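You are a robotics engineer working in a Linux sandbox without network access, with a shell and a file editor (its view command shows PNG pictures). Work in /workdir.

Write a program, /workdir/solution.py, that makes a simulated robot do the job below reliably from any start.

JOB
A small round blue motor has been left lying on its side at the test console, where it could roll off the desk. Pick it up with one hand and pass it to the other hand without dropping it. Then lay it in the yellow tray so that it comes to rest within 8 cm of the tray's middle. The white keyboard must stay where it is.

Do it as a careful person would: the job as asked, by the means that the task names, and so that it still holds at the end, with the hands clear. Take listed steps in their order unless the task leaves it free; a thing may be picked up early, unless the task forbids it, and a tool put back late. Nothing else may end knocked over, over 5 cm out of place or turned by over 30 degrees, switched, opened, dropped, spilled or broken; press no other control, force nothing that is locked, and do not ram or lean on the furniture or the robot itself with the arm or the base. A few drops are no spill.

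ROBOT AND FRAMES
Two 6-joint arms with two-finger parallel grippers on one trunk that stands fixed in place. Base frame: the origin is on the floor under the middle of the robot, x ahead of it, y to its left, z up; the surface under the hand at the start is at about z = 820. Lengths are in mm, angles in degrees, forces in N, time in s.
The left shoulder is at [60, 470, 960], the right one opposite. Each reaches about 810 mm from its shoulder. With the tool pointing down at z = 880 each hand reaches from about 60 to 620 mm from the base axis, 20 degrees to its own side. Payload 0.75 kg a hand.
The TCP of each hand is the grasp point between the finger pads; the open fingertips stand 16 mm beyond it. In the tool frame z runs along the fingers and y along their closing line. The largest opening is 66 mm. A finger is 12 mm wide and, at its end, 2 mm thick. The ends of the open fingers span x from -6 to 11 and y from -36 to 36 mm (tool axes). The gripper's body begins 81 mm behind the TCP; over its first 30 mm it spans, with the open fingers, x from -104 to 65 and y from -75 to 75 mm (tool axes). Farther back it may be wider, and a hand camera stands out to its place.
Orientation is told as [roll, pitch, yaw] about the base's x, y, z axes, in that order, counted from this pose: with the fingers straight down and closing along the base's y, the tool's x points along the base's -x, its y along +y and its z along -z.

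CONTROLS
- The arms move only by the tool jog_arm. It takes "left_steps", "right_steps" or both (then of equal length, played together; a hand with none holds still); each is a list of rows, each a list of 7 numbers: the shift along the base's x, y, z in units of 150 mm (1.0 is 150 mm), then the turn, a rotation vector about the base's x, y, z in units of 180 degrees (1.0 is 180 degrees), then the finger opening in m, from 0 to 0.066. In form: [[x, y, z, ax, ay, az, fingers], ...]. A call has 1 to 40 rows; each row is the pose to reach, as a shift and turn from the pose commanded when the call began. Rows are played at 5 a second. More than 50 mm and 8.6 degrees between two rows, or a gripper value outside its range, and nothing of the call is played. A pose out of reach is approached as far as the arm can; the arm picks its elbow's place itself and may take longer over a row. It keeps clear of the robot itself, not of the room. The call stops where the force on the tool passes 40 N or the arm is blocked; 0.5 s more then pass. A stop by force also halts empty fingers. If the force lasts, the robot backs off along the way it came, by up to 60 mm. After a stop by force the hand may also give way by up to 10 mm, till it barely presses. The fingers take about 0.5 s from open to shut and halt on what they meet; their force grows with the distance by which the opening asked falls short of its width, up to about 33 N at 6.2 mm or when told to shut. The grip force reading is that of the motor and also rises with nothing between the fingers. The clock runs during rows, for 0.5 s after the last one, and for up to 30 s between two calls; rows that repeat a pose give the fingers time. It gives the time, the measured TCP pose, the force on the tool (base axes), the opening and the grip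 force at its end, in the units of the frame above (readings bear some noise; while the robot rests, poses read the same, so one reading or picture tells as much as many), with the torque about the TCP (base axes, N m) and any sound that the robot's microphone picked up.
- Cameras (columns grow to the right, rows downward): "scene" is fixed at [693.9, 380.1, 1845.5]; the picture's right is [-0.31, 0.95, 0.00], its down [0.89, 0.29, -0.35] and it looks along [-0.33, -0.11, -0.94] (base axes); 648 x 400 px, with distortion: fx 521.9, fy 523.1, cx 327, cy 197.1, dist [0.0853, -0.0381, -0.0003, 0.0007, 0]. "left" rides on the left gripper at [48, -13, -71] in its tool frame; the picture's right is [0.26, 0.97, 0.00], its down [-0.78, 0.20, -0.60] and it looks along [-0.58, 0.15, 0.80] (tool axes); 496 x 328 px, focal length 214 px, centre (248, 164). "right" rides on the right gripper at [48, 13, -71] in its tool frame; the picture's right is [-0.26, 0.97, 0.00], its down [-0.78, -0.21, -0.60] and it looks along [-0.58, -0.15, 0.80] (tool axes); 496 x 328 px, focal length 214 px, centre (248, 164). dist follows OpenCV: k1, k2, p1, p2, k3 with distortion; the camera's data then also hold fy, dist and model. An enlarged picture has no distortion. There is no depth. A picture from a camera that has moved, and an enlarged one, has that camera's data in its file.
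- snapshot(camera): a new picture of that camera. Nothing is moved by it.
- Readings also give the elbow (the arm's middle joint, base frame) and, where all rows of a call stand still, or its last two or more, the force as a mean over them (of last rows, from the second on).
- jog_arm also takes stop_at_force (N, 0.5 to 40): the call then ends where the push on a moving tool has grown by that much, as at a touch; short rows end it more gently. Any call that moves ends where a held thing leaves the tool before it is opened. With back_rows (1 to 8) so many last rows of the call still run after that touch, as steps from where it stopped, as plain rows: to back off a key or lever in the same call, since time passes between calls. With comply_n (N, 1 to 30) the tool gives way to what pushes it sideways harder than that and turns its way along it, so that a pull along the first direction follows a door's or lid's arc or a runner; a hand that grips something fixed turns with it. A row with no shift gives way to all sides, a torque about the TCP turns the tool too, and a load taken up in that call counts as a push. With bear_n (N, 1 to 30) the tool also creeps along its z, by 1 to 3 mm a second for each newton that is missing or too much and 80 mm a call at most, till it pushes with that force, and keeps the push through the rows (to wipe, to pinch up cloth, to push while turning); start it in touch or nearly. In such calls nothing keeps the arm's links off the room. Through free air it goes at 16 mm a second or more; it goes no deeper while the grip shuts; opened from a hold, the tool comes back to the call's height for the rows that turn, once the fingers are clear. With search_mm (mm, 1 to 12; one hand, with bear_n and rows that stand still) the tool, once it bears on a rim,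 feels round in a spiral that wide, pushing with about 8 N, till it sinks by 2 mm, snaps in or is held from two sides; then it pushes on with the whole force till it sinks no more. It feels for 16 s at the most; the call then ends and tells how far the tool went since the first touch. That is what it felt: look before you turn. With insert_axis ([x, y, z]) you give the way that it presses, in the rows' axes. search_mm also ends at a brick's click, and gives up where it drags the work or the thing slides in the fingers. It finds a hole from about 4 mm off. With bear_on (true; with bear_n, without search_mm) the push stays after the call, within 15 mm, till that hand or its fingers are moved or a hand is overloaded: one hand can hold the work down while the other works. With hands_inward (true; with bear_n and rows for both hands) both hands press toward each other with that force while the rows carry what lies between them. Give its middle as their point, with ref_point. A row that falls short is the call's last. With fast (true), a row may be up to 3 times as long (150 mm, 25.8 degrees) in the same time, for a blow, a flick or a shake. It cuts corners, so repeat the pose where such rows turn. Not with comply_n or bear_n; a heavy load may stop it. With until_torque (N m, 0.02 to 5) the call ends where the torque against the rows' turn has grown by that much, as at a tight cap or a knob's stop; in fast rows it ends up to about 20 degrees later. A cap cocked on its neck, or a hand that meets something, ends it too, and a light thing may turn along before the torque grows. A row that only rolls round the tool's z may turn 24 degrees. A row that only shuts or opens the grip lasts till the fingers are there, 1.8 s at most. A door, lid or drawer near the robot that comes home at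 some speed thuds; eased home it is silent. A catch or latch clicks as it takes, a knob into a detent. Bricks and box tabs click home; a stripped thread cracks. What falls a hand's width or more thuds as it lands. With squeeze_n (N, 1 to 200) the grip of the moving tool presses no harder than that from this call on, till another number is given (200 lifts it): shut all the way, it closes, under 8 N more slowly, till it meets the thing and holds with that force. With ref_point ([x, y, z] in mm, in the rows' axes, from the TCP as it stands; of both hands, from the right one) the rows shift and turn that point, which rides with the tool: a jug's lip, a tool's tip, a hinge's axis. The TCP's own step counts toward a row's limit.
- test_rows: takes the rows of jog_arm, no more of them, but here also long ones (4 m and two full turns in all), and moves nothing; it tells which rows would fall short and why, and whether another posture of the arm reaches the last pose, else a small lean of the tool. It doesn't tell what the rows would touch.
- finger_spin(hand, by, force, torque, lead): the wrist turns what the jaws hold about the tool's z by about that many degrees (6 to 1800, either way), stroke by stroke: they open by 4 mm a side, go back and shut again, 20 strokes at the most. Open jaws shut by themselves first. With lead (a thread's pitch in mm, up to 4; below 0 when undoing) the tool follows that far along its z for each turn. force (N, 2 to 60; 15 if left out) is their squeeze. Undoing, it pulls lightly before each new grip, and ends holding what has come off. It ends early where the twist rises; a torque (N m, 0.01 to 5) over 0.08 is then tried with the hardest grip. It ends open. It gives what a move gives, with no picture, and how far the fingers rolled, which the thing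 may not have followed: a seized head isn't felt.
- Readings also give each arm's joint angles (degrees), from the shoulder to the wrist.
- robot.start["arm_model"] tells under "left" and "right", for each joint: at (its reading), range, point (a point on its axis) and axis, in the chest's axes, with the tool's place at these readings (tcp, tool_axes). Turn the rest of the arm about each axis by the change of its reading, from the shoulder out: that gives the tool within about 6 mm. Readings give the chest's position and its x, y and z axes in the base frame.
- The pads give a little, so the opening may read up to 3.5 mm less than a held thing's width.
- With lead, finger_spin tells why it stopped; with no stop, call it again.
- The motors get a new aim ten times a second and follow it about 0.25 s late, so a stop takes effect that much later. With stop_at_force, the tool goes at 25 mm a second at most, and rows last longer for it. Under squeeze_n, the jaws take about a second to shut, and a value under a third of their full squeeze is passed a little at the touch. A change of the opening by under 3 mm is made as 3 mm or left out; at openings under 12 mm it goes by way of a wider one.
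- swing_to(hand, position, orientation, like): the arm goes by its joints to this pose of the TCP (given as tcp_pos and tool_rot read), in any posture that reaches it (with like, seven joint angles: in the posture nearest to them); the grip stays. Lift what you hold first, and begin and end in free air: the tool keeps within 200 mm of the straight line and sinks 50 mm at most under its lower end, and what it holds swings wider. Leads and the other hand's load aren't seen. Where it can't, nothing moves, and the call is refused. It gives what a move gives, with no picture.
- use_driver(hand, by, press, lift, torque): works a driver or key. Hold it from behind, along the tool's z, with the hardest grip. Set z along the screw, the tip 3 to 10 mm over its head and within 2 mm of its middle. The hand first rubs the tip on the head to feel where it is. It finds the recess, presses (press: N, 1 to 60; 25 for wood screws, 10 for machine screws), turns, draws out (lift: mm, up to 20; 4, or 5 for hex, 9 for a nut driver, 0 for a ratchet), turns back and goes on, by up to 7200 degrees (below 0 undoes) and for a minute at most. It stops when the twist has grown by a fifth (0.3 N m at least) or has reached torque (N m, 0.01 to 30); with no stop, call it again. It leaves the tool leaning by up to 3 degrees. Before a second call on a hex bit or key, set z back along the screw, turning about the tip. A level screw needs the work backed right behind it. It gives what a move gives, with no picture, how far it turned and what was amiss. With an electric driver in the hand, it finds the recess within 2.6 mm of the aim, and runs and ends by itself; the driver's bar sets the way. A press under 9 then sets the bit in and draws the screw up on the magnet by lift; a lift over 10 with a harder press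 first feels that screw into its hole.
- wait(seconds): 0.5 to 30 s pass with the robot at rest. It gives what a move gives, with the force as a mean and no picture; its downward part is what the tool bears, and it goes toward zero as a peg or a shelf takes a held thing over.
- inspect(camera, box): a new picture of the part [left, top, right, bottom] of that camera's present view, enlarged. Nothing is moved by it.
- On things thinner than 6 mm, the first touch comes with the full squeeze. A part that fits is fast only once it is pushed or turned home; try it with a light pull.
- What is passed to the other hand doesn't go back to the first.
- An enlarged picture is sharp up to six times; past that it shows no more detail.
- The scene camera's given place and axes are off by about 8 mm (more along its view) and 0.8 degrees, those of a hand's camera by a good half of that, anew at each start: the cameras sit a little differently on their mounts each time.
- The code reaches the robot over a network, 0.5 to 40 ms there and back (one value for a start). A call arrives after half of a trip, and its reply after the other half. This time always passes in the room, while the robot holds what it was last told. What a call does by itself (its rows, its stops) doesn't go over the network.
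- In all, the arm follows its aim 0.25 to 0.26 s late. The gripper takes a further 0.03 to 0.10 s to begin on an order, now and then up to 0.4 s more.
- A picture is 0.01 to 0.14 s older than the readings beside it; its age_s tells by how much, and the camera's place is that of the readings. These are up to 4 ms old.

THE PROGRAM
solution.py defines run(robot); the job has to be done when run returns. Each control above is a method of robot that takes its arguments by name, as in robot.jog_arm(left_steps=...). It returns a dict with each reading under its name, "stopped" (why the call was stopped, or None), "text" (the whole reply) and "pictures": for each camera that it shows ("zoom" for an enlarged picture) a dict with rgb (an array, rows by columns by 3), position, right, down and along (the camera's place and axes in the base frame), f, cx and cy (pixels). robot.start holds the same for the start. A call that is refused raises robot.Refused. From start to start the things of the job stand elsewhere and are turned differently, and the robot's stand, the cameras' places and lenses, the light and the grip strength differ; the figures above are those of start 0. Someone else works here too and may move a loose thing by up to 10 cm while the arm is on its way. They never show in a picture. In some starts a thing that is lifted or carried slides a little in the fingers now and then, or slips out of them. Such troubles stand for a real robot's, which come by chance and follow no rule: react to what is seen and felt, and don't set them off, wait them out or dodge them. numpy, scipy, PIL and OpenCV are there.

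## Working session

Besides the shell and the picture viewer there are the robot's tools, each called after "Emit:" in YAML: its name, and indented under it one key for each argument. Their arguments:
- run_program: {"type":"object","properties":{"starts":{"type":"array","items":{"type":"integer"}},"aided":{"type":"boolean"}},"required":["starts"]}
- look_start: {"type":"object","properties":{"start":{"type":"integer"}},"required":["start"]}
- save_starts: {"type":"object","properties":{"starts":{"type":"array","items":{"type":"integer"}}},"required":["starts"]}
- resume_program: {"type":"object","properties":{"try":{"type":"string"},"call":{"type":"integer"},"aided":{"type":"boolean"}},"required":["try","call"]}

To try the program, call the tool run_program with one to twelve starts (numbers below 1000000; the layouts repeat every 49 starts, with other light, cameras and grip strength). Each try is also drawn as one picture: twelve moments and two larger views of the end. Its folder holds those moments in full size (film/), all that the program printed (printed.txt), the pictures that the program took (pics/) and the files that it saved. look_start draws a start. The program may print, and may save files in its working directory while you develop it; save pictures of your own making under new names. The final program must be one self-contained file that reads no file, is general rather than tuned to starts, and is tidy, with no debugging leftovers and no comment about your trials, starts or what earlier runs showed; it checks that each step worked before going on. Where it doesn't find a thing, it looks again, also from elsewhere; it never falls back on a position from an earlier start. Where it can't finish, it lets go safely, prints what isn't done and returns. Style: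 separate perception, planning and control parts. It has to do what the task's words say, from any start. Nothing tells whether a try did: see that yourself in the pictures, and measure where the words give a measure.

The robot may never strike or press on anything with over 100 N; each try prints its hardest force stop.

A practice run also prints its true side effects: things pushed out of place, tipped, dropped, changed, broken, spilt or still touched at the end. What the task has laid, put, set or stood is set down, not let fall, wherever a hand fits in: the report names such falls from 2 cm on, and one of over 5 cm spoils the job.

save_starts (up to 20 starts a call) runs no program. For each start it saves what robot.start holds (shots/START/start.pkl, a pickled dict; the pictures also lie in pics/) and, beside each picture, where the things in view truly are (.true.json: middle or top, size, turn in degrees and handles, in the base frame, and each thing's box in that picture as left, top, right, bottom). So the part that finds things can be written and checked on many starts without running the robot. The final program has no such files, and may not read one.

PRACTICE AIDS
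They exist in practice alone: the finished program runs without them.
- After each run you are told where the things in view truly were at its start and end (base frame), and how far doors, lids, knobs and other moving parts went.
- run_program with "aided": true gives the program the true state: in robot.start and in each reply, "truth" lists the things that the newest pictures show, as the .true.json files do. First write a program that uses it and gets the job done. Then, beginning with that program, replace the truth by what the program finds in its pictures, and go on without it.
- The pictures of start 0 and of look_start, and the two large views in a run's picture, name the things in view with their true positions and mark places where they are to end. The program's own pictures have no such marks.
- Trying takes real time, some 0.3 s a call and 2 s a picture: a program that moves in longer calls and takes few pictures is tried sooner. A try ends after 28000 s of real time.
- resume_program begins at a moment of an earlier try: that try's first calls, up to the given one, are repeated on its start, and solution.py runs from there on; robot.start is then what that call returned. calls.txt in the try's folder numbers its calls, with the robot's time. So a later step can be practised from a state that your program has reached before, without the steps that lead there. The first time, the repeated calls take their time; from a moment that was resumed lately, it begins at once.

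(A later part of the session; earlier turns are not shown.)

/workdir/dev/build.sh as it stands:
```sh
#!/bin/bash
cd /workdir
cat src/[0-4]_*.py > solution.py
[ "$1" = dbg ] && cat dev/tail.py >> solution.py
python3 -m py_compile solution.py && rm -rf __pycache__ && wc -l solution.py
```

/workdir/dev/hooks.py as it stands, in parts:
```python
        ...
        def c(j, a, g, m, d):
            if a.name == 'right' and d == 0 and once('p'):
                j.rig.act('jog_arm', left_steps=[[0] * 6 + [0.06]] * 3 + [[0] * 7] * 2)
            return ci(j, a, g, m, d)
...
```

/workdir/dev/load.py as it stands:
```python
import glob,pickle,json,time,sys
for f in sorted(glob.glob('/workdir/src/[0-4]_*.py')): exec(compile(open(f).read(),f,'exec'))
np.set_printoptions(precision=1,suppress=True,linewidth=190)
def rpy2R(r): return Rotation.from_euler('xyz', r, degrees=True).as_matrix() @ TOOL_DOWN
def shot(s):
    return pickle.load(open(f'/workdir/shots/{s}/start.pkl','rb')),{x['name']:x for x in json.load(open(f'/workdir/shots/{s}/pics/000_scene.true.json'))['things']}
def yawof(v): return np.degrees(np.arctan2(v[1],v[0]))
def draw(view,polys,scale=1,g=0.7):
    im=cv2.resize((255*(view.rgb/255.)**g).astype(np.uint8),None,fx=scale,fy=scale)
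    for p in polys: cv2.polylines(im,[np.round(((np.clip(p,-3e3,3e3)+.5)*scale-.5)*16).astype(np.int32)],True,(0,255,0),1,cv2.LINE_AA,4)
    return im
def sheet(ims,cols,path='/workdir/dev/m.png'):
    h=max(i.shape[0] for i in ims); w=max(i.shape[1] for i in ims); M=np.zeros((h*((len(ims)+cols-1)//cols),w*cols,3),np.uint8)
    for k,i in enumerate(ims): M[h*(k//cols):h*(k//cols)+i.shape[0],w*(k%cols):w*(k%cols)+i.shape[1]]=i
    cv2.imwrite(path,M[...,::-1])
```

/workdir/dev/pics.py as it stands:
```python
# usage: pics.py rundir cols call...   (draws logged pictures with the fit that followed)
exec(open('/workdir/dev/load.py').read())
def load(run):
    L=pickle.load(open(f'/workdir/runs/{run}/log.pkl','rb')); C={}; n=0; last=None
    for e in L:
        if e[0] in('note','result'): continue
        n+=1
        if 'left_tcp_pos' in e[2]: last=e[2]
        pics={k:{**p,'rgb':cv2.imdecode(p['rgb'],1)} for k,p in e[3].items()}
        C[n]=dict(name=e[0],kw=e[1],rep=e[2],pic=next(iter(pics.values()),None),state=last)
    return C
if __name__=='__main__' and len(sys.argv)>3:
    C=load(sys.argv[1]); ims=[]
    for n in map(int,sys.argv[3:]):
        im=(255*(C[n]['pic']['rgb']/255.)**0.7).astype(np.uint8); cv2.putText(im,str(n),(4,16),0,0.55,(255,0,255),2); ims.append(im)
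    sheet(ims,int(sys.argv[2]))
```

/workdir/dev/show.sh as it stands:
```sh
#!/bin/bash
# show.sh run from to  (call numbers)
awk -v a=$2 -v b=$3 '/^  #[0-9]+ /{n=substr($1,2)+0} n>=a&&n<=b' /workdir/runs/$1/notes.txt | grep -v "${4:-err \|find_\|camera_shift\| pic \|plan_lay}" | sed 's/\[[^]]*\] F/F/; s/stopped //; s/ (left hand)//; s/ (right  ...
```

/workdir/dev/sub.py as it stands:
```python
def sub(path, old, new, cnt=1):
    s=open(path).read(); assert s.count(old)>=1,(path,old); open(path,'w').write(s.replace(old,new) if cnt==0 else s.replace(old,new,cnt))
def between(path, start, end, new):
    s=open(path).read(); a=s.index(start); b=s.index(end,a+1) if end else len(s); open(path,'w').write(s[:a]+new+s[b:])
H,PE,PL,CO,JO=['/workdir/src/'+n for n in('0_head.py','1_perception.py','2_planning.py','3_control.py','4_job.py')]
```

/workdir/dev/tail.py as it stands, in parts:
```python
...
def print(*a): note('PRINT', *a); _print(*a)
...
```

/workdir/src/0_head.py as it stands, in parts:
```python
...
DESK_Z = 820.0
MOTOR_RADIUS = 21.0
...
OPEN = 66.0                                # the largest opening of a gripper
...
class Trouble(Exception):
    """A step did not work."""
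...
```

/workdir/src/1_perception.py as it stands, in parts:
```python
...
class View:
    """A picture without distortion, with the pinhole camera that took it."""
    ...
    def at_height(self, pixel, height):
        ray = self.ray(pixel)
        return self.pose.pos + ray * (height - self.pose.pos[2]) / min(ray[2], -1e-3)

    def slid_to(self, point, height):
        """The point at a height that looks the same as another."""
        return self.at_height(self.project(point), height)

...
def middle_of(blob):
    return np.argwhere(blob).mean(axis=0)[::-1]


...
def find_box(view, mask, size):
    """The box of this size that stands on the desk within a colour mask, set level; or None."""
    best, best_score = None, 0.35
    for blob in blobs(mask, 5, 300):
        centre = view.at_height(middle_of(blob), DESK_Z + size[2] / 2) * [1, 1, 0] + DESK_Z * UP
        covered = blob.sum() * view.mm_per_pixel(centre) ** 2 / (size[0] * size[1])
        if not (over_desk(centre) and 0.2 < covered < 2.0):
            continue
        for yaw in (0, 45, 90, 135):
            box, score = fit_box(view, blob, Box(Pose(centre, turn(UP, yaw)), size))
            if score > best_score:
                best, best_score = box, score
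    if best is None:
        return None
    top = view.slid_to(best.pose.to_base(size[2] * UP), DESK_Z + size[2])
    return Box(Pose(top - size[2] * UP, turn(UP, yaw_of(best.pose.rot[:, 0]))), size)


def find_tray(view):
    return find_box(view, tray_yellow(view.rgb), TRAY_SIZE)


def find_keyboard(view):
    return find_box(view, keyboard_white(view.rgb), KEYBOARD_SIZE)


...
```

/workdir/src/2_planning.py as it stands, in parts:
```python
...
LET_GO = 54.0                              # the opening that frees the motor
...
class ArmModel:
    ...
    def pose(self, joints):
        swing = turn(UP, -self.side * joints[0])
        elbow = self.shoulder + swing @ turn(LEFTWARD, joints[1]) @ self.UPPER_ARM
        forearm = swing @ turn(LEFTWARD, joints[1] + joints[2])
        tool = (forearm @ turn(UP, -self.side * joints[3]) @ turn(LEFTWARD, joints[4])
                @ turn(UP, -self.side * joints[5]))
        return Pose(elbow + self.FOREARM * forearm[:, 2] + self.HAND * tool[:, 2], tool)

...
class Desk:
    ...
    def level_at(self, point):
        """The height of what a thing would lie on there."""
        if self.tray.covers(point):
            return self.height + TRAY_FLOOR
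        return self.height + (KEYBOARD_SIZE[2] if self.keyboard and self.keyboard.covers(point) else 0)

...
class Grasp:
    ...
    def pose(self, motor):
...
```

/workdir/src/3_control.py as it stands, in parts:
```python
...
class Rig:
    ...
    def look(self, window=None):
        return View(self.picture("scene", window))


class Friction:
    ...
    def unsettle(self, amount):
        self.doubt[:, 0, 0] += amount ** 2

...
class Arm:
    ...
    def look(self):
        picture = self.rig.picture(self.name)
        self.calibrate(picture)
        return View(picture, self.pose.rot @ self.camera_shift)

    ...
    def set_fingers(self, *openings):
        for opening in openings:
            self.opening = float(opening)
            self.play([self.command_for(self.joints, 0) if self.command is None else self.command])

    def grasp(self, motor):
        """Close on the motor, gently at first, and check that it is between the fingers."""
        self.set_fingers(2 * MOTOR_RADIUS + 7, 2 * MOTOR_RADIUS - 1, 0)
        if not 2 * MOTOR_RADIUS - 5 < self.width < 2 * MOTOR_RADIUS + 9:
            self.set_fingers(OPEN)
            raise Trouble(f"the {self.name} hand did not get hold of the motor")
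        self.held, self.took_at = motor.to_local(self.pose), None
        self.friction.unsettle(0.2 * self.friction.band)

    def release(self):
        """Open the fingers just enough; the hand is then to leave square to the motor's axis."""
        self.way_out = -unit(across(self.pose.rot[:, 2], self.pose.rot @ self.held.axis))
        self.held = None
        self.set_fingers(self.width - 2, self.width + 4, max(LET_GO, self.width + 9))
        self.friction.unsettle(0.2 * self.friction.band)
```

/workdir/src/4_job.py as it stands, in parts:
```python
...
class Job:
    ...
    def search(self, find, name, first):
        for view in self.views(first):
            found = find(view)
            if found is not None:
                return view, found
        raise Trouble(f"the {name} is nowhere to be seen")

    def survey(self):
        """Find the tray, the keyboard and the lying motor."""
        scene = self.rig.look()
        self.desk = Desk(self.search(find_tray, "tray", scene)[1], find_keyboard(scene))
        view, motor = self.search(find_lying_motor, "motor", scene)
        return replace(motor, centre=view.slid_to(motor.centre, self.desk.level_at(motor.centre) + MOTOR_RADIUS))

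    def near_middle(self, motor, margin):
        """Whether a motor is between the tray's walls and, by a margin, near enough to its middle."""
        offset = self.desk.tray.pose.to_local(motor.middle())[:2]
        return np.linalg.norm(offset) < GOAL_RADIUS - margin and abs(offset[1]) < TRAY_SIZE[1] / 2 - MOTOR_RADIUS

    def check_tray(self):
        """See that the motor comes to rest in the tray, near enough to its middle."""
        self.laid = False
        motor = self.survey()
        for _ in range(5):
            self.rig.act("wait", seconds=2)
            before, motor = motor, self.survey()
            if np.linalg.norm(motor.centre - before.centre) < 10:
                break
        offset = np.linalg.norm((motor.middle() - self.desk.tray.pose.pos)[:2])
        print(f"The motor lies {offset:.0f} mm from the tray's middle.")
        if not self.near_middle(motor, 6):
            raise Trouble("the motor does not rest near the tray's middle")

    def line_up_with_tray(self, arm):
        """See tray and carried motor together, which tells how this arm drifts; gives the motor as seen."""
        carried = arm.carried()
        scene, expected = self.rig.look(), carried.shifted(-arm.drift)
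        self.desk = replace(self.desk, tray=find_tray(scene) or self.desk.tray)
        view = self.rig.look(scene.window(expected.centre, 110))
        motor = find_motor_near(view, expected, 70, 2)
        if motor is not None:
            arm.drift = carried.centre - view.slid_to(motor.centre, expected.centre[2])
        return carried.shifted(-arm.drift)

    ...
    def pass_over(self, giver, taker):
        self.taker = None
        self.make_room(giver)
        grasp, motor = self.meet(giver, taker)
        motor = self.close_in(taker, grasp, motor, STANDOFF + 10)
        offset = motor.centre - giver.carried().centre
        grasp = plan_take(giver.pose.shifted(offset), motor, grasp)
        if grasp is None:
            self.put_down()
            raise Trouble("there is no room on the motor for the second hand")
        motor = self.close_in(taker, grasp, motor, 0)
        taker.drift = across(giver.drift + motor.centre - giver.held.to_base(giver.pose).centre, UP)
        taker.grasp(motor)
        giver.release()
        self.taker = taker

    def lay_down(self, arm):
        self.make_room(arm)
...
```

Emit:
run_program:
  starts: [0,11,14,21,9]
  aided: true

```text
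start 0: the program ran to its end; ended at 116 s after 67 calls; force stops 0; side effects: none; picture: runs/033_start0/film.png
truly, at the start (base frame, mm): small motor middle [614.0, 184.0, 863.0], turned -90.0 degrees; hold tray middle [487.0, -38.0, 840.0], turned 16.0 degrees; keyboard middle [635.0, 330.0, 833.0], turned -94.0 degrees; mouse middle [475.0, 620.0, 836.0], turned -90.0 degrees; crimping pliers middle [498.0, -303.0, 828.0], turned 82.0 degrees; blue pliers handle middle [476.0, -327.0, 828.0], turned to 0.0 degrees (shut 0.0, open 16.0); signal lead middle [721.0, -321.0, 851.0]
truly, at the end (base frame, mm): small motor middle [495.0, -38.0, 847.0], turned 167.0 degrees; hold tray middle [487.0, -38.0, 840.0], turned 16.0 degrees; keyboard middle [635.0, 330.0, 833.0], turned -94.0 degrees; enter key middle [613.0, 273.0, 841.0], slid to -0.0 (shut 0.0, open 4.0); console emergency stop middle [854.0, 235.0, 915.0], slid to 0.0 (shut 0.0, open 8.0); mouse middle [475.0, 620.0, 836.0], turned -90.0 degrees; monitor middle [1050.0, 268.0, 1152.0], turned -90.0 degrees; crimping pliers middle [498.0, -303.0, 828.0], turned 82.0 degrees; blue pliers handle middle [476.0, -327.0, 828.0], turned to 0.0 degrees (shut 0.0, open 16.0)
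truly, parts that move: blue pliers handle turns from 0 (shut) to 16 (open) degrees: 0 at the start, 0 to 0 on the way, 0 at the end; enter key slides from 0 (shut) to 4 (open) mm: -0 at the start, -0 to -0 on the way, -0 at the end; console emergency stop slides from 0 (shut) to 8 (open) mm: 0 at the start, 0 to 0 on the way, 0 at the end; stop button slides from 0 (shut) to 4 (open) mm: -0 at the start, -0 to -0 on the way, -0 at the end; start button slides from 0 (shut) to 4 (open) mm: -0 at the start, -0 to -0 on the way, -0 at the end; faster button slides from 0 (shut) to 4 (open) mm: -0 at the start, -0 to -0 on the way, -0 at the end; slower button slides from 0 (shut) to 4 (open) mm: -0 at the start, -0 to -0 on the way, -0 at the end; console enable switch turns from 0 (shut) to 90 (open) degrees: 90 at the start, 90 to 90 on the way, 90 at the end
MODE ['trayless']
The motor lies 8 mm from the tray's middle.
Done: the motor has been picked up, passed and laid in the tray.

start 11: the program ran to its end; ended at 148 s after 81 calls; force stops 0; side effects: none; picture: runs/033_start11/film.png
truly, at the start (base frame, mm): small motor middle [607.0, 284.0, 863.0], turned -90.0 degrees; hold tray middle [487.0, 53.0, 840.0], turned -24.0 degrees; keyboard middle [628.0, 430.0, 833.0], turned -94.0 degrees; blue pliers handle middle [469.0, -227.0, 828.0], turned to 0.0 degrees (shut 0.0, open 16.0); crimping pliers middle [491.0, -203.0, 828.0], turned 82.0 degrees; mouse middle [468.0, 720.0, 836.0], turned -90.0 degrees; signal lead middle [721.0, -221.0, 851.0]
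truly, at the end (base frame, mm): small motor middle [489.0, 51.0, 847.0], turned -127.0 degrees; hold tray middle [487.0, 53.0, 840.0], turned -24.0 degrees; keyboard middle [628.0, 430.0, 833.0], turned -94.0 degrees; enter key middle [606.0, 373.0, 841.0], slid to -0.0 (shut 0.0, open 4.0); console enable switch middle [861.0, 640.0, 903.0], turned to 90.0 degrees (shut 0.0, open 90.0); mouse middle [468.0, 720.0, 836.0], turned -90.0 degrees; crimping pliers middle [491.0, -203.0, 828.0], turned 82.0 degrees; blue pliers handle middle [469.0, -227.0, 828.0], turned to 0.0 degrees (shut 0.0, open 16.0)
truly, parts that move: blue pliers handle turns from 0 (shut) to 16 (open) degrees: 0 at the start, 0 to 0 on the way, 0 at the end; enter key slides from 0 (shut) to 4 (open) mm: -0 at the start, -0 to -0 on the way, -0 at the end; console enable switch turns from 0 (shut) to 90 (open) degrees: 90 at the start, 90 to 90 on the way, 90 at the end; console emergency stop slides from 0 (shut) to 8 (open) mm: 0 at the start, 0 to 0 on the way, 0 at the end; start button slides from 0 (shut) to 4 (open) mm: -0 at the start, -0 to -0 on the way, -0 at the end; stop button slides from 0 (shut) to 4 (open) mm: -0 at the start, -0 to -0 on the way, -0 at the end; faster button slides from 0 (shut) to 4 (open) mm: -0 at the start, -0 to -0 on the way, -0 at the end; slower button slides from 0 (shut) to 4 (open) mm: -0 at the start, -0 to -0 on the way, -0 at the end
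MODE ['place', '-85', '20', '15']
The motor lies 2 mm from the tray's middle.
Done: the motor has been picked up, passed and laid in the tray.

start 14: the program ran to its end; ended at 143 s after 81 calls; force stops 0; side effects: none; picture: runs/033_start14/film.png
truly, at the start (base frame, mm): small motor middle [619.0, 202.0, 863.0], turned -90.0 degrees; hold tray middle [514.0, -1.0, 840.0], turned 6.0 degrees; keyboard middle [640.0, 348.0, 833.0], turned -94.0 degrees; mouse middle [480.0, 638.0, 836.0], turned -90.0 degrees; blue pliers handle middle [481.0, -309.0, 828.0], turned to 0.0 degrees (shut 0.0, open 16.0); crimping pliers middle [503.0, -285.0, 828.0], turned 82.0 degrees
truly, at the end (base frame, mm): small motor middle [516.0, 1.0, 847.0], turned -141.0 degrees; hold tray middle [514.0, -1.0, 840.0], turned 6.0 degrees; keyboard middle [640.0, 348.0, 833.0], turned -94.0 degrees; enter key middle [618.0, 291.0, 841.0], slid to -0.0 (shut 0.0, open 4.0); console emergency stop middle [904.0, 285.0, 915.0], slid to 0.0 (shut 0.0, open 8.0); stop button middle [915.0, 350.0, 896.0], slid to -0.0 (shut 0.0, open 4.0); start button middle [915.0, 405.0, 896.0], slid to -0.0 (shut 0.0, open 4.0); console enable switch middle [911.0, 590.0, 903.0], turned to 90.0 degrees (shut 0.0, open 90.0); mouse middle [480.0, 638.0, 836.0], turned -90.0 degrees; crimping pliers middle [503.0, -285.0, 828.0], turned 82.0 degrees
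truly, parts that move: blue pliers handle turns from 0 (shut) to 16 (open) degrees: 0 at the start, 0 to 0 on the way, 0 at the end; enter key slides from 0 (shut) to 4 (open) mm: -0 at the start, -0 to 2.8 on the way, -0 at the end; faster button slides from 0 (shut) to 4 (open) mm: -0 at the start, -0 to -0 on the way, -0 at the end; console emergency stop slides from 0 (shut) to 8 (open) mm: 0 at the start, 0 to 0 on the way, 0 at the end; start button slides from 0 (shut) to 4 (open) mm: -0 at the start, -0 to -0 on the way, -0 at the end; console enable switch turns from 0 (shut) to 90 (open) degrees: 90 at the start, 90 to 90 on the way, 90 at the end; stop button slides from 0 (shut) to 4 (open) mm: -0 at the start, -0 to -0 on the way, -0 at the end; slower button slides from 0 (shut) to 4 (open) mm: -0 at the start, -0 to -0 on the way, -0 at the end
MODE ['place', '5', '50', '0']
The motor lies 3 mm from the tray's middle.
Done: the motor has been picked up, passed and laid in the tray.

start 21: the program ran to its end; ended at 152 s after 80 calls; force stops 0; side effects: none; picture: runs/033_start21/film.png
truly, at the start (base frame, mm): small motor middle [600.0, 184.0, 863.0], turned -90.0 degrees; hold tray middle [516.0, -19.0, 840.0], turned 173.0 degrees; keyboard middle [621.0, 330.0, 833.0], turned -94.0 degrees; mouse middle [461.0, 620.0, 836.0], turned -90.0 degrees; blue pliers handle middle [462.0, -327.0, 828.0], turned to 0.0 degrees (shut 0.0, open 16.0); crimping pliers middle [484.0, -303.0, 828.0], turned 82.0 degrees
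truly, at the end (base frame, mm): small motor middle [517.0, -23.0, 847.0], turned -119.0 degrees; hold tray middle [516.0, -19.0, 840.0], turned 173.0 degrees; keyboard middle [621.0, 330.0, 833.0], turned -94.0 degrees; console emergency stop middle [854.0, 235.0, 915.0], slid to 0.0 (shut 0.0, open 8.0); enter key middle [599.0, 274.0, 841.0], slid to -0.0 (shut 0.0, open 4.0); monitor middle [1050.0, 267.0, 1152.0], turned -90.0 degrees; mouse middle [461.0, 620.0, 836.0], turned -90.0 degrees; monitor cable middle [1093.0, 507.0, 940.0]; crimping pliers middle [484.0, -303.0, 828.0], turned 82.0 degrees
truly, parts that move: blue pliers handle turns from 0 (shut) to 16 (open) degrees: 0 at the start, 0 to 0 on the way, 0 at the end; enter key slides from 0 (shut) to 4 (open) mm: -0 at the start, -0 to -0 on the way, -0 at the end; console enable switch turns from 0 (shut) to 90 (open) degrees: 90 at the start, 90 to 90 on the way, 90 at the end; start button slides from 0 (shut) to 4 (open) mm: -0 at the start, -0 to -0 on the way, -0 at the end; console emergency stop slides from 0 (shut) to 8 (open) mm: 0 at the start, 0 to 0 on the way, 0 at the end; stop button slides from 0 (shut) to 4 (open) mm: -0 at the start, -0 to -0 on the way, -0 at the end; faster button slides from 0 (shut) to 4 (open) mm: -0 at the start, -0 to -0 on the way, -0 at the end; slower button slides from 0 (shut) to 4 (open) mm: -0 at the start, -0 to -0 on the way, -0 at the end
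MODE ['place', '45', '85', '-30']
The motor lies 4 mm from the tray's middle.
Done: the motor has been picked up, passed and laid in the tray.

start 9: the program ran to its end; ended at 146 s after 81 calls; force stops 0; side effects: none; picture: runs/033_start9/film.png
truly, at the start (base frame, mm): small motor middle [605.0, 184.0, 863.0], turned -90.0 degrees; hold tray middle [543.0, -36.0, 840.0], turned -168.0 degrees; keyboard middle [626.0, 330.0, 833.0], turned -94.0 degrees; mouse middle [466.0, 620.0, 836.0], turned -90.0 degrees; blue pliers handle middle [467.0, -327.0, 828.0], turned to 0.0 degrees (shut 0.0, open 16.0); crimping pliers middle [489.0, -303.0, 828.0], turned 82.0 degrees
truly, at the end (base frame, mm): small motor middle [534.0, -30.0, 847.0], turned -140.0 degrees; hold tray middle [543.0, -36.0, 840.0], turned -168.0 degrees; keyboard middle [631.0, 330.0, 833.0], turned -93.0 degrees; enter key middle [609.0, 273.0, 841.0], slid to -0.0 (shut 0.0, open 4.0); console emergency stop middle [854.0, 235.0, 915.0], slid to 0.0 (shut 0.0, open 8.0); stop button middle [864.0, 300.0, 896.0], slid to -0.0 (shut 0.0, open 4.0); start button middle [864.0, 355.0, 896.0], slid to -0.0 (shut 0.0, open 4.0); faster button middle [864.0, 410.0, 896.0], slid to -0.0 (shut 0.0, open 4.0); console enable switch middle [861.0, 540.0, 903.0], turned to 90.0 degrees (shut 0.0, open 90.0); mouse middle [466.0, 620.0, 836.0], turned -90.0 degrees; monitor middle [1050.0, 268.0, 1152.0], turned -90.0 degrees; crimping pliers middle [489.0, -303.0, 828.0], turned 82.0 degrees; blue pliers handle middle [467.0, -327.0, 828.0], turned to 0.0 degrees (shut 0.0, open 16.0)
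truly, parts that move: blue pliers handle turns from 0 (shut) to 16 (open) degrees: 0 at the start, 0 to 0 on the way, 0 at the end; enter key slides from 0 (shut) to 4 (open) mm: -0 at the start, -0 to -0 on the way, -0 at the end; slower button slides from 0 (shut) to 4 (open) mm: -0 at the start, -0 to -0 on the way, -0 at the end; console enable switch turns from 0 (shut) to 90 (open) degrees: 90 at the start, 90 to 90 on the way, 90 at the end; console emergency stop slides from 0 (shut) to 8 (open) mm: 0 at the start, 0 to 0 on the way, 0 at the end; stop button slides from 0 (shut) to 4 (open) mm: -0 at the start, -0 to -0 on the way, -0 at the end; start button slides from 0 (shut) to 4 (open) mm: -0 at the start, -0 to -0 on the way, -0 at the end; faster button slides from 0 (shut) to 4 (open) mm: -0 at the start, -0 to -0 on the way, -0 at the end
MODE ['place', '-80', '-10', '0']
The motor lies 10 mm from the tray's middle.
Done: the motor has been picked up, passed and laid in the tray.
```

```bash
cd /workdir && cat > dev/truth.py <<'E'
import pickle,sys
L=pickle.load(open(f'/workdir/runs/{sys.argv[1]}/log.pkl','rb')); n=0; last={}
for e in L:
    if e[0] in('note','result'):
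        if e[0]=='note' and e[1].split()[0] in('grasp','release','set_down','PICK_UP'): print('   ',e[1][:90])
        continue
    n+=1
    for t in e[2].get('truth') or []:
        if t['name'] in sys.argv[2:]:
            v=(t['centre'],t.get('now'))
            if last.get(t['name'])!=v: print(n,t['name'],v); last[t['name']]=v
E
python3 dev/truth.py 033_start9 keyboard; python3 dev/truth.py 033_start14 "enter key"; W=150 dev/show.sh 033_start9 15 42 "camera_shift\|err \|find_\|plan_lay" | sed 's/hold  \[.*//'
```

```text
1 keyboard ([626.0, 330.0, 833.0], None)
    PICK_UP M([604.6,201.,863.] yaw-90.7 tilt0.3)
     grasp left M([607.3,193.6,868.6] yaw-87.4 tilt2.9)
     set_down left P([524.7,205.8,845.6] z[0.2,-4.2,-9.1])
19 keyboard ([627.0, 330.0, 833.0], None)
     release left
22 keyboard ([630.0, 330.0, 833.0], None)
23 keyboard ([631.0, 330.0, 833.0], None)
    PICK_UP M([524.2,188.1,841.] yaw-91.9 tilt0.2)
     grasp left M([527.4,180.1,847.9] yaw-86.7 tilt2.3)
     grasp right M([535.7,-14.7,926.5] yaw-143.6 tilt-3.4)
     release left
     set_down right P([526.7,-38.1,851.2] z[3.9,2.7,-8.8])
     release right
    PICK_UP M([623.1,198.8,863.] yaw-90.1 tilt0.3)
3 enter key ([618.0, 291.0, 841.0], -0.0)
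     grasp left M([618.7,208.,861.1] yaw-87.1 tilt-0.0)
     set_down left P([623.8,280.3,860.4] z[0.4,-4.,-9.1])
16 enter key ([618.0, 291.0, 838.0], 2.8)
     release left
18 enter key ([618.0, 291.0, 839.0], 2.1)
19 enter key ([618.0, 291.0, 838.0], 2.4)
    PICK_UP M([632.1,248.1,863.] yaw-90.0 tilt0.2)
     grasp left M([627.6,256.6,861.2] yaw-88.4 tilt-0.8)
38 enter key ([618.0, 291.0, 841.0], -0.0)
     grasp right M([541.1,0.7,928.2] yaw-143.0 tilt0.4)
     release left
     set_down right P([495.2,2.2,850.7] z[4.2,2.7,-8.7])
     release right
  #15 t27.7 l n10 [620.,213.1,1070.9] F[-12.2,2.9,-12.7] w42.9 sh42.9 el28.2 
  #16 t30.9 l n12 [569.2,208.8,923.4] F[-1.6,0.9,-4.8] w42.9 sh43.3 el52.8 
  #17 t33.0 l n8 [526.,204.9,913.4] F[10.4,-3.7,-3.8] w42.9 sh35.9 el68.1 
 set_down left P([524.7,205.8,845.6] z[0.2,-4.2,-9.1])
  #18 t35.0 l n7 [525.9,206.3,899.8] F[-9.3,3.3,-6.] w42.9 sh35.9 el70.8 
  #19 t39.1 l n18 [526.7,203.4,844.2] F[9.6,-2.6,5.1] w42.8 sh35.1 el84.6 
  #20 t39.9 l n1 [526.2,203.3,844.4] F[-10.2,3.3,-5.3] w42.8 sh35.1 el84.6 
 release left
  #21 t41.1 l n1 [527.2,203.1,844.7] F[10.1,-3.6,-2.4] w43.0 sh35.1 el84.6 
  #22 t42.3 l n1 [527.,202.,845.2] F[0.8,-1.2,-3.] w47.1 sh35.1 el84.6 
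  #23 t43.2 l n1 [526.9,202.3,845.2] F[-1.2,1.1,-3.1] w53.7 sh35.0 el84.6 
CLEAR_HANDS
 stand_clear left
  #24 t45.8 l n10 [525.9,205.7,899.1] F[-1.3,1.1,-1.7] w54.0 sh35.0 el72.8 
  #25 t48.3 l n10 [526.5,205.3,999.8] F[1.8,1.2,-1.6] w66.0 sh34.9 el53.4 
 travel left P([330.,400.,1030.] z[0.,0.,-10.]) DB([542.2,-27.5,820.] yaw12.0 up[0.,0.]) 25
  #26 t54.5 l n28 [330.7,399.4,1033.6] F[2.1,0.1,2.2] w66.0 sh-15.2 el111.2 
 stand_clear right
 travel right P([330.,-400.,1030.] z[0.,0.,-10.]) DB([542.2,-27.5,820.] yaw12.0 up[0.,0.]) 25
  #27 t55.3 r n0 [261.4,-125.1,1073.8] F[-2.3,-3.8,-3.6] w66.0 sh8.5 el76.6 
  #28 t59.6 r n19 [330.1,-399.7,1031.6] F[4.5,1.2,4.3] w66.0 sh-15.0 el111.5 
SURVEY
  #29 pic s scene small [525.,171.,842.] y-90.0 t0 
PICK_UP M([524.2,188.1,841.] yaw-91.9 tilt0.2)
  plan_grasp -> (G(e1 a16 s20 d-5.9 w63 sp18.0) 45.24)
  plan_grasp -> (G(e-1 a19 s-21 d-4.9 w57 sp18.0) 72.17)
  plan_grasp -> (G(e1 a-5 s40 d-8.0 w52 sp18.0) 20042.82)
  plan_grasp -> (G(e-1 a45 s-40 d-8.0 w52 sp18.0) 2127.16)
 travel left P([468.9,223.8,938.1] z[3.1,-2.9,-9.]) DB([542.2,-27.7,820.] yaw12.0 up[0.,0.]) 12
  #30 t68.0 l n27 [466.7,223.,930.3] F[-0.9,0.7,-4.5] w66.0 sh12.8 el102.2 
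  #31 pic s left small [525.,171.,842.] y-90.0 t0 
  plan_grasp -> (G(e1 a21 s7 d-3.8 w54 sp18.0) 53.21)
CLOSE_IN left G(e1 a21 s7 d-3.8 w54 sp18.0) M([523.6,181.6,846.1] yaw-87.0 tilt2.4) 45.00
  #32 t72.2 l n16 [515.8,222.2,889.4] F[1.6,-0.6,-2.9] w66.0 sh27.3 el87.8 
  #33 pic s left small [525.,171.,842.] y-90.0 t0 
  #34 t73.3 l n1 [515.8,221.7,889.8] F[-3.5,1.,-3.7] w54.0 sh27.3 el87.8 
CLOSE_IN left G(e1 a21 s7 d-3.8 w54 sp18.0) M([526.7,179.8,850.7] yaw-86.5 tilt2.2) 0
  #35 t76.0 l n11 [526.,201.,853.4] F[5.1,-2.7,-1.4] w54.0 sh33.4 el84.9 
  #36 pic s left small [525.,171.,842.] y-90.0 t0 
  #37 t77.7 l n5 [526.2,201.3,851.4] F[7.9,-3.6,-0.6] w54.0 sh33.4 el85.4 
  #38 pic s left small [525.,171.,842.] y-90.0 t0 
 grasp left M([527.4,180.1,847.9] yaw-86.7 tilt2.3)
  #39 t78.8 l n1 [526.4,201.4,851.4] F[0.7,-0.2,-3.2] w49.0 sh33.4 el85.5 
  #40 t79.7 l n1 [526.2,201.6,851.3] F[1.,-0.2,-0.1] w43.7 sh33.4 el85.5 
  #41 t80.6 l n1 [526.2,201.6,851.4] F[5.1,-0.7,0.9] w43.6 sh33.4 el85.5 
  #42 t84.0 l n14 [527.3,202.2,904.3] F[4.2,-1.5,-3.5] w43.6 sh33.3 el73.7 
PASS_OVER left right
```

```bash
cd /workdir && dev/build.sh && cat > dev/lint.py <<'E'
import ast,re,collections
s=open('/workdir/solution.py').read(); t=ast.parse(s)
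words=collections.Counter(re.findall(r'[A-Za-z_]\w*',s))
for n in ast.walk(t):
    names=[]
    if isinstance(n,(ast.FunctionDef,ast.ClassDef)): names=[n.name]
    elif isinstance(n,ast.Name) and isinstance(n.ctx,ast.Store): names=[n.id]
    elif isinstance(n,ast.Attribute) and isinstance(n.ctx,ast.Store): names=[n.attr]
    elif isinstance(n,ast.alias): names=[n.asname or n.name]
    for x in names:
        if words[x]<2: print('unused',x)
    if isinstance(n,ast.FunctionDef):
        loads={m.id for m in ast.walk(n) if isinstance(m,ast.Name) and isinstance(m.ctx,ast.Load)}
        st={m.id for m in ast.walk(n) if isinstance(m,ast.Name) and isinstance(m.ctx,ast.Store)}|{a.arg for a in n.args.args}
        if st-loads-{'_','self'}: print(n.name,'unused local',st-loads)
        if n.end_lineno-n.lineno>32: print(n.name,'long',n.end_lineno-n.lineno)
for i,l in enumerate(s.split('\n'),1):
    if len(l)>120 or l!=l.rstrip(): print(i,len(l),l[:60])
E
python3 dev/lint.py; grep -c "find_tray -> None\|find_keyboard -> None" runs/02[1-8]*/notes.txt runs/03*/notes.txt | grep -v ":0"; grep -h "find_tray -> None" runs/02[1-8]*/notes.txt | wc -l
```

```text
1477 solution.py
plan_lay long 36
plan_pass long 36
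runs/021_start3/notes.txt:2
runs/022_start6/notes.txt:2
runs/023_start76/notes.txt:2
runs/026_start24/notes.txt:1
runs/027_start28/notes.txt:1
runs/028_start979989/notes.txt:1
1
```

```bash
cd /workdir && grep -B6 -A3 "find_tray -> None" runs/02[1-8]*/notes.txt | cut -c1-190; grep -B3 "find_keyboard -> None" runs/02[1-8]*/notes.txt | grep "SURVEY\|pic" | cut -c1-100
```

```text
runs/028_start979989/notes.txt-  #36 t63.8 l n20 [692.5,318.,1002.7] [-40.7,18.9,47.6] F[-5.,1.1,-0.9] w66.0 g0.2 sh52.6 el27.6 
runs/028_start979989/notes.txt-     err [0.5,0.5,7.1] dq [-0.09  0.3  -1.81  0.01  0.92  0.7 ] bias [-0.14  0.52] band [1.17 0.48] v 30.0
runs/028_start979989/notes.txt-  #37 pic s right
runs/028_start979989/notes.txt-  find_motor_near -> M([552.5,-5.6,935.2] yaw-137.8 tilt-0.4)
runs/028_start979989/notes.txt-  held M([-7.8,-0.1,6.1] yaw2.5 tilt-32.8) drift [-8.4,-14.8,0.]
runs/028_start979989/notes.txt-  #38 pic s scene
runs/028_start979989/notes.txt:  find_tray -> None
runs/028_start979989/notes.txt-  #39 pic i scene
runs/028_start979989/notes.txt-  find_motor_near -> M([562.5,9.8,936.3] yaw-134.6 tilt-0.4)
runs/028_start979989/notes.txt-  lined DB([578.2,-63.9,820.] yaw-5.3 up[0.,0.]) drift [-9.8,-15.2,0.]
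runs/021_start3/notes.txt-SURVEY
runs/021_start3/notes.txt-  #62 pic s scene small [593.,23.,847.] y-131.0 t90 hold  [608.,39.,840.] 
runs/021_start3/notes.txt-SURVEY
runs/021_start3/notes.txt-  #64 pic s scene small [593.,23.,847.] y-131.0 t90 hold  [608.,39.,840.] 
runs/022_start6/notes.txt-SURVEY
runs/022_start6/notes.txt-  #58 pic s scene small [561.,-15.,847.] y-155.0 t90 hold  [574.,-25.,840.
runs/022_start6/notes.txt-SURVEY
runs/022_start6/notes.txt-  #60 pic s scene small [561.,-15.,847.] y-155.0 t90 hold  [574.,-25.,840.
runs/023_start76/notes.txt-SURVEY
runs/023_start76/notes.txt-  #63 pic s scene
runs/023_start76/notes.txt-SURVEY
runs/023_start76/notes.txt-  #65 pic s scene
runs/026_start24/notes.txt-SURVEY
runs/026_start24/notes.txt-  #65 pic s scene small [506.,-80.,847.] y143.0 t90 hold  [497.,-74.,840.
runs/027_start28/notes.txt-SURVEY
runs/027_start28/notes.txt-  #88 pic s scene small [507.,-30.,847.] y-178.0 t90 hold  [506.,-30.,840
```

```bash
cd /workdir && python3 dev/pics.py 028_start979989 2 38 39
```

```text
(no output)
```

View /workdir/dev/m.png

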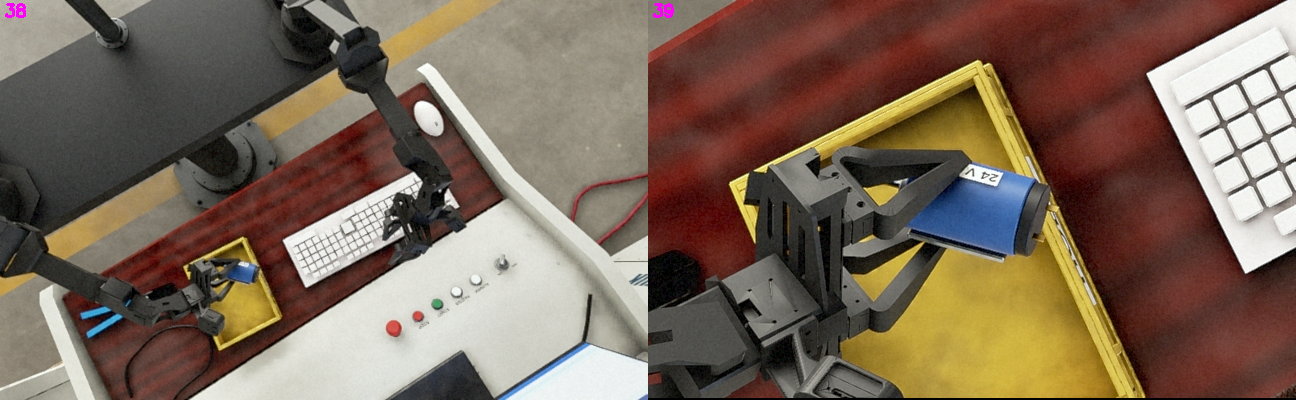

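```bash
cd /workdir && cat > dev/t_tray.py <<'E'
import sys; sys.argv=sys.argv[:2]
exec(open('/workdir/dev/pics.py').read())
_b=blobs; out=[]
for d in sorted(glob.glob('/workdir/runs/02[1238]*'))[int(sys.argv[1])::2]:
    name=d.split('/')[-1]
    try: C=load(name)
    except Exception: continue
    V=[(n,View(c['pic'])) for n,c in C.items() if c['name']=='snapshot' and c['kw']['camera']=='scene']
    blobs=_b; t0=find_tray(V[0][1]); k0=find_keyboard(V[0][1]); o=[]
    for n,v in V[1:-1]:
        r=[]
        for f in (_b,lambda m,g,l:_b(m,g,l)+_b(m,31,l)):
            blobs=f; t=find_tray(v); r.append(99 if t is None else np.linalg.norm(t.pose.pos-t0.pose.pos))
        out.append(r)
        if max(r)>7: o.append((n,np.round(r).tolist()))
    v=V[-1][1]; r=[]
    for f in (_b,lambda m,g,l:_b(m,g,l)+_b(m,31,l)):
        blobs=f; k=find_keyboard(v); r.append(-1 if k is None else round(np.linalg.norm(k.pose.pos-k0.pose.pos)))
    if o or max(r)>10 or min(r)<0: print(name,o,'kb',r)
out=np.array(out); print(len(out),np.percentile(out,[50,90,100],axis=0).T)
E
python3 dev/t_tray.py 0 > /tmp/a.txt & python3 dev/t_tray.py 1 > /tmp/b.txt; wait; cat /tmp/a.txt /tmp/b.txt
```

```text
021_start2 [] kb [77, 77]
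021_start3 [] kb [-1, -1]
022_start14 [] kb [382, 0]
022_start18 [(37, [11.0, 11.0]), (41, [13.0, 13.0]), (49, [10.0, 10.0])] kb [0, 0]
022_start6 [] kb [-1, -1]
022_start9 [] kb [48, 48]
023_start69 [] kb [86, 86]
023_start76 [] kb [-1, -1]
028_start294319 [] kb [96, 96]
028_start398064 [] kb [109, 109]
028_start490030 [(38, [3.0, 8.0]), (42, [10.0, 10.0]), (49, [9.0, 2.0])] kb [1, 1]
028_start979989 [(38, [99.0, 1.0])] kb [55, 55]
79 [[ 0.7  3.9 99. ]
 [ 0.7  3.3 12.9]]
022_start13 [] kb [104, 104]
022_start15 [(38, [8.0, 8.0]), (49, [3.0, 7.0])] kb [2, 2]
023_start75 [(41, [10.0, 10.0]), (48, [12.0, 6.0])] kb [3, 3]
028_start100040 [] kb [101, 0]
028_start38105 [] kb [73, 73]
028_start841402 [] kb [171, 171]
76 [[ 0.8  3.4 12. ]
 [ 1.   3.4  9.6]]
```

```bash
cd /workdir && cat > /tmp/e.py <<'E'
import sys; sys.path.insert(0,'/workdir/dev')
from sub import *
sub(PE,'''    for blob in blobs(mask, 5, 300):
        centre = view.at_height(middle_of(blob), DESK_Z + size[2] / 2)''','''    for blob in blobs(mask, 5, 300) + blobs(mask, 31, 300):      # an arm may cut it in two
        centre = view.at_height(middle_of(blob), DESK_Z + size[2] / 2)''')
between(JO,'    def survey(self):','    def near_middle(','''    def survey(self):
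        """Find the keyboard, the tray and the lying motor."""
        scene = self.rig.look()
        self.desk = replace(self.desk, keyboard=self.search(find_keyboard, "keyboard", scene)[1])
        return self.locate(scene)

    def locate(self, scene):
        """Find the tray and the lying motor."""
        self.desk = replace(self.desk, tray=self.search(find_tray, "tray", scene)[1])
        view, motor = self.search(find_lying_motor, "motor", scene)
        return replace(motor, centre=view.slid_to(motor.centre, self.desk.level_at(motor.centre) + MOTOR_RADIUS))

''')
sub(JO,'''        motor = self.survey()
        for _ in range(5):''','''        motor = self.locate(self.rig.look())
        for _ in range(5):''')
sub(JO,'before, motor = motor, self.survey()','before, motor = motor, self.locate(self.rig.look())')
sub(JO,'''        giver.release()
        self.taker = taker
''','''        self.taker = taker
        giver.release()
''')
E
grep -c "def locate" src/4_job.py; grep -q "def locate" src/4_job.py || python3 /tmp/e.py; dev/build.sh; cat > dev/t_tray2.py <<'E'
import sys; sys.argv=sys.argv[:2]
exec(open('/workdir/dev/pics.py').read())
import re
for d in sorted(glob.glob('/workdir/runs/028*'))[int(sys.argv[1])::2]:
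    name=d.split('/')[-1]; C=load(name); txt=open(d+'/notes.txt').read(); o=[]
    for m in re.finditer(r'#(\d+) pic s right\n(?:(?!jog|n\d+ \[).*\n){3,8}?  lined DB\(\[(\S+?),(\S+?),',txt):
        t=find_tray(View(C[int(m[1])]['pic'],np.zeros(3)))
        o.append(None if t is None else round(np.linalg.norm(t.pose.pos[:2]-[float(m[2]),float(m[3])])))
    print(name,o)
E
python3 dev/t_tray2.py 0 > /tmp/a.txt & python3 dev/t_tray2.py 1 > /tmp/b.txt; wait; cat /tmp/a.txt /tmp/b.txt
```

```text
0
1482 solution.py
028_start100040 [None, None, None, None]
028_start217783 [None, None, None]
028_start38105 [None, None, None]
028_start48954 [None, None, None]
028_start604938 [None, None, None]
028_start841402 [None, None, None]
028_start15569 [None, None, None]
028_start294319 [None, None, None]
028_start398064 [None, None, None]
028_start490030 [None, None, None]
028_start735034 [None, None, None]
028_start979989 [None, None, None]
```

```bash
cd /workdir && cat > /tmp/e.py <<'E'
import sys; sys.path.insert(0,'/workdir/dev')
from sub import *
sub(JO,'''        self.desk = replace(self.desk, tray=find_tray(scene) or self.desk.tray)
''','''        if tray := find_tray(scene):       # a tray that is hidden is still under the hand
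            self.desk = replace(self.desk, tray=tray)
''')
sub(CO,'''        self.friction.unsettle(0.2 * self.friction.band)

    def release(self):''','''        self.friction.unsettle(0.2 * self.friction.band)

    def release(self):''')
sub(CO,'''        self.set_fingers(self.width - 2, self.width + 4, max(LET_GO, self.width + 9))
        self.friction.unsettle(0.2 * self.friction.band)
''','''        self.set_fingers(self.width - 2, self.width + 4, max(LET_GO, self.width + 9))
        self.friction.unsettle(0.2 * self.friction.band)
        if self.width < LET_GO - 4:
            self.set_fingers(OPEN)
        if self.width < LET_GO - 4:
            raise Trouble(f"the {self.name} hand does not open")
''')
E
python3 /tmp/e.py; dev/build.sh; python3 dev/lint.py; cat src/4_job.py
```

```text
1487 solution.py
plan_lay long 36
plan_pass long 36
# ======================================================================================
# The job
# ======================================================================================

GOAL_RADIUS = 80.0                         # how near to the tray's middle the motor has to rest
MOST_TROUBLES = 6


class Job:
    """Takes the next step that the state of things calls for, until the motor lies in the tray."""

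    def __init__(self, robot):
        self.rig = Rig(robot)
        self.arms = [Arm(self.rig, name) for name in ("left", "right")]
        self.desk = Desk()                 # as the fixed camera has it
        self.taker = None                  # the arm that the motor has been passed to
        self.laid = False

    def other(self, arm):
        return self.arms[arm is self.arms[0]]

    def holder(self):
        return next((arm for arm in self.arms if arm.held), None)

    def perform(self):
        for _ in range(MOST_TROUBLES):
            try:
                while not self.advance():
                    pass
                print("Done: the motor has been picked up, passed and laid in the tray.")
                return
            except Trouble as trouble:
                print(f"Trouble: {trouble}.")
        self.give_up()

    def advance(self):
        """Take one step; True when the job is seen to be done."""
        for arm in self.arms:
            arm.check_hold()
        holder = self.holder()
        if holder is None and self.laid:
            self.check_tray()
            return True
        if holder is None:
            if self.desk.tray:             # at the first look the hands are clear anyway
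                self.clear_hands()
            self.pick_up(self.survey())
        elif holder is self.taker:
            self.lay_down(holder)
        else:
            self.pass_over(holder, self.other(holder))
        return False

    def give_up(self):
        """Put down what is held, clear the hands and say what is not done."""
        for step in (self.put_down, self.put_down, self.clear_hands):
            try:
                step()
            except Trouble as trouble:
                print(f"Trouble: {trouble}.")
        if self.taker is None:
            print("Not done: the motor has not been passed to the other hand.")
        print("Not done: the motor has not been seen to rest near the middle of the tray.")
        if arm := self.holder():
            print(f"It could not be set down safely and is still in the {arm.name} hand.")

    # ---- looking ----

    def views(self, first):
        """Pictures of the desk: from the fixed camera, then by the free hands from several places."""
        yield first
        free = [arm for arm in self.arms if not arm.held]
        for arm in free:
            self.park(arm)
        yield self.rig.look()
        for arm in free:
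            for x, y in ((600, 250), (520, 0), (720, 120), (620, 480)):
                arm.travel(plan_look(arm.model, np.array([x, arm.model.side * y, DESK_Z]), 420), self.desk, 20)
                yield arm.look()
            self.park(arm)

    def search(self, find, name, first):
        for view in self.views(first):
            found = find(view)
            if found is not None:
                return view, found
        raise Trouble(f"the {name} is nowhere to be seen")

    def survey(self):
        """Find the keyboard, the tray and the lying motor."""
        scene = self.rig.look()
        self.desk = replace(self.desk, keyboard=self.search(find_keyboard, "keyboard", scene)[1])
        return self.locate(scene)

    def locate(self, scene):
        """Find the tray and the lying motor."""
        self.desk = replace(self.desk, tray=self.search(find_tray, "tray", scene)[1])
        view, motor = self.search(find_lying_motor, "motor", scene)
        return replace(motor, centre=view.slid_to(motor.centre, self.desk.level_at(motor.centre) + MOTOR_RADIUS))

    def near_middle(self, motor, margin):
        """Whether a motor is between the tray's walls and, by a margin, near enough to its middle."""
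        offset = self.desk.tray.pose.to_local(motor.middle())[:2]
        return np.linalg.norm(offset) < GOAL_RADIUS - margin and abs(offset[1]) < TRAY_SIZE[1] / 2 - MOTOR_RADIUS

    def check_tray(self):
        """See that the motor comes to rest in the tray, near enough to its middle."""
        self.laid = False
        motor = self.locate(self.rig.look())
        for _ in range(5):
            self.rig.act("wait", seconds=2)
            before, motor = motor, self.locate(self.rig.look())
            if np.linalg.norm(motor.centre - before.centre) < 10:
                break
        offset = np.linalg.norm((motor.middle() - self.desk.tray.pose.pos)[:2])
        print(f"The motor lies {offset:.0f} mm from the tray's middle.")
        if not self.near_middle(motor, 6):
            raise Trouble("the motor does not rest near the tray's middle")

    def line_up_with_tray(self, arm):
        """See tray and carried motor together, which tells how this arm drifts; gives the motor as seen."""
        carried = arm.carried()
        scene, expected = self.rig.look(), carried.shifted(-arm.drift)
        if tray := find_tray(scene):       # a tray that is hidden is still under the hand
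            self.desk = replace(self.desk, tray=tray)
        view = self.rig.look(scene.window(expected.centre, 110))
        motor = find_motor_near(view, expected, 70, 2)
        if motor is not None:
            arm.drift = carried.centre - view.slid_to(motor.centre, expected.centre[2])
        return carried.shifted(-arm.drift)

    # ---- moving the hands out of the way ----

    def park(self, arm):
        arm.stand_clear()
        arm.travel(Pose(np.array([330.0, arm.model.side * 400, CLEAR_HEIGHT + 30]), TOOL_DOWN), self.desk, 25)

    def make_room(self, holder):
        """Take the other hand away, if it is still close to the motor."""
        arm = self.other(holder)
        if arm.way_out is not None:
            arm.stand_clear()
            arm.turn_base(-28, self.desk)

    def clear_hands(self):
        for arm in sorted(self.arms, key=lambda arm: arm.way_out is None):
            if not arm.held:
                self.park(arm)

    # ---- the three steps ----

    def close_in(self, arm, grasp, motor, distance):
        """Bring the hand to so far from a grasp, steering by its camera; gives the motor as last seen."""
        def goal():
            return arm.model.within_reach(grasp.pose(motor).backed(distance))

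        arm.way_out = -goal().rot[:, 2]
        cap_hides_can = distance == 0 and grasp.end == 1 and grasp.camera == -1
        for _ in range(4):
            arm.move(goal(), 2.5 + distance / 15)
            if not cap_hides_can:
                motor = arm.sight(motor, 30, 1)
            if arm.miss(goal()) < 3 + distance / 8:
                break
        if arm.miss(goal()) > 7 + distance / 5:
            raise Trouble(f"the {arm.name} hand cannot line up with the motor")
        return motor

    def reach_for(self, arm, grasp, motor):
        """Bring the open fingers round the lying motor; gives the motor as last seen."""
        if not arm.model.reaches(grasp.pose(motor), 4):
            raise Trouble(f"the {arm.name} hand cannot reach the motor")
        motor = self.close_in(arm, grasp, motor, STANDOFF)
        arm.set_fingers(grasp.opening)
        return self.close_in(arm, grasp, motor, 0)

    def choose_hand(self, motor):
        """The hand for the lying motor, with its grasp: the one that is to lay it, or else one to pass it on."""
        options = []
        for arm, end in itertools.product(self.arms, (1, -1)):
            grasp, cost = plan_grasp(arm.model, motor, self.desk, end, arm is not self.taker)
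            if arm.model.reaches(grasp.pose(motor), 20):
                options.append((arm is not self.taker, cost, arm, grasp))
        if not options:
            raise Trouble("neither hand can reach the motor")
        return min(options, key=lambda option: option[:2])[2:]

    def pick_up(self, rough):
        """Take the lying motor; where the fingers have no room beside it, only draw it away from the wall."""
        arm, grasp = self.choose_hand(rough)
        arm.travel(sighting_pose(arm.model, grasp, rough), self.desk, 12)
        motor = arm.sight(rough, 60, 3)
        known, arm.drift = arm.drift, motor.centre - rough.centre
        if min(np.linalg.norm((arm.drift - usual) * [1, 1, 2.5]) for usual in (0, known)) > 48:
            raise Trouble("the motor is not where it was")
        desk, to_pass_on = self.desk.shifted(arm.drift), arm is not self.taker
        grasp = plan_grasp(arm.model, motor, desk, grasp.end, to_pass_on)[0]
        if not grasp.fits(motor, desk):
            straddle, shift = plan_nudge(arm.model, motor, desk, grasp)
            self.reach_for(arm, straddle, motor)
            arm.move(arm.pose.shifted(shift), 10, lean=ANY_LEAN)
            raise Trouble("the motor lay too close to a wall to be gripped")
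        motor = self.reach_for(arm, grasp, motor)
        arm.drift = motor.centre - rough.centre
        arm.grasp(motor)
        arm.took_at = arm.pose
        arm.lift()

    def meet(self, giver, taker):
        """Bring the hands near each other; gives the taker's grasp and the motor as the taker sees it.

        The arms do not quite agree on where things are; the place is changed if that would stretch the taker.
        """
        seen = giver.carried().to_local(giver.pose)
        for _ in range(2):
            desk = self.desk.shifted(giver.drift)
            plan = plan_pass(giver.model, taker.model, giver.held, seen, giver.joints[SHOULDER], desk)
            if plan is None:
                self.put_down()
                raise Trouble("there is no place to pass the motor")
            offer, grasp = plan
            giver.travel(offer, self.desk, 10)
            expected = seen.to_base(giver.pose)
            taker.travel(grasp.pose(expected).backed(100), self.desk, 12)
            motor = taker.sight(expected, 60, 3)
            seen = motor.to_local(giver.pose)
            if taker.model.joints(grasp.pose(motor))[ELBOW] > STRETCHED - 8:
                break
        return grasp, motor

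    def pass_over(self, giver, taker):
        self.taker = None
        self.make_room(giver)
        grasp, motor = self.meet(giver, taker)
        motor = self.close_in(taker, grasp, motor, STANDOFF + 10)
        offset = motor.centre - giver.carried().centre
        grasp = plan_take(giver.pose.shifted(offset), motor, grasp)
        if grasp is None:
            self.put_down()
            raise Trouble("there is no room on the motor for the second hand")
        motor = self.close_in(taker, grasp, motor, 0)
        taker.drift = across(giver.drift + motor.centre - giver.held.to_base(giver.pose).centre, UP)
        taker.grasp(motor)
        self.taker = taker
        giver.release()

    def lay_down(self, arm):
        self.make_room(arm)
        for _ in range(6):
            self.line_up_with_tray(arm)
            goal = plan_easy_lay(arm.model, arm.held, self.desk.shifted(arm.drift), arm.joints[SHOULDER])
            hover = arm.model.raised(goal, CARRY)
            if arm.miss(hover) < 25 and abs(arm.model.joints(goal)[SHOULDER] - arm.joints[SHOULDER]) < 1.5:
                break
            arm.travel(hover, self.desk, 12)
        else:
            raise Trouble("the hand does not come to rest over the tray")
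        arm.set_down(goal)
        if not self.near_middle(self.line_up_with_tray(arm), 12):
            arm.lift()
            raise Trouble("the tray is not where it was")
        arm.release()
        self.laid = True
        arm.stand_clear()
        arm.turn_base(16, self.desk)

    def put_down(self):
        """Set the motor down, if a hand has it: back where that hand took it, or else close by."""
        if arm := self.holder():
            self.make_room(arm)
            goal = arm.took_at or plan_put_down(arm.model, arm.held, arm.pose, self.desk.shifted(arm.drift))
            arm.travel(arm.model.raised(goal, CARRY), self.desk, 12)
            arm.set_down(goal)
            arm.release()


def run(robot):
    Job(robot).perform()
```

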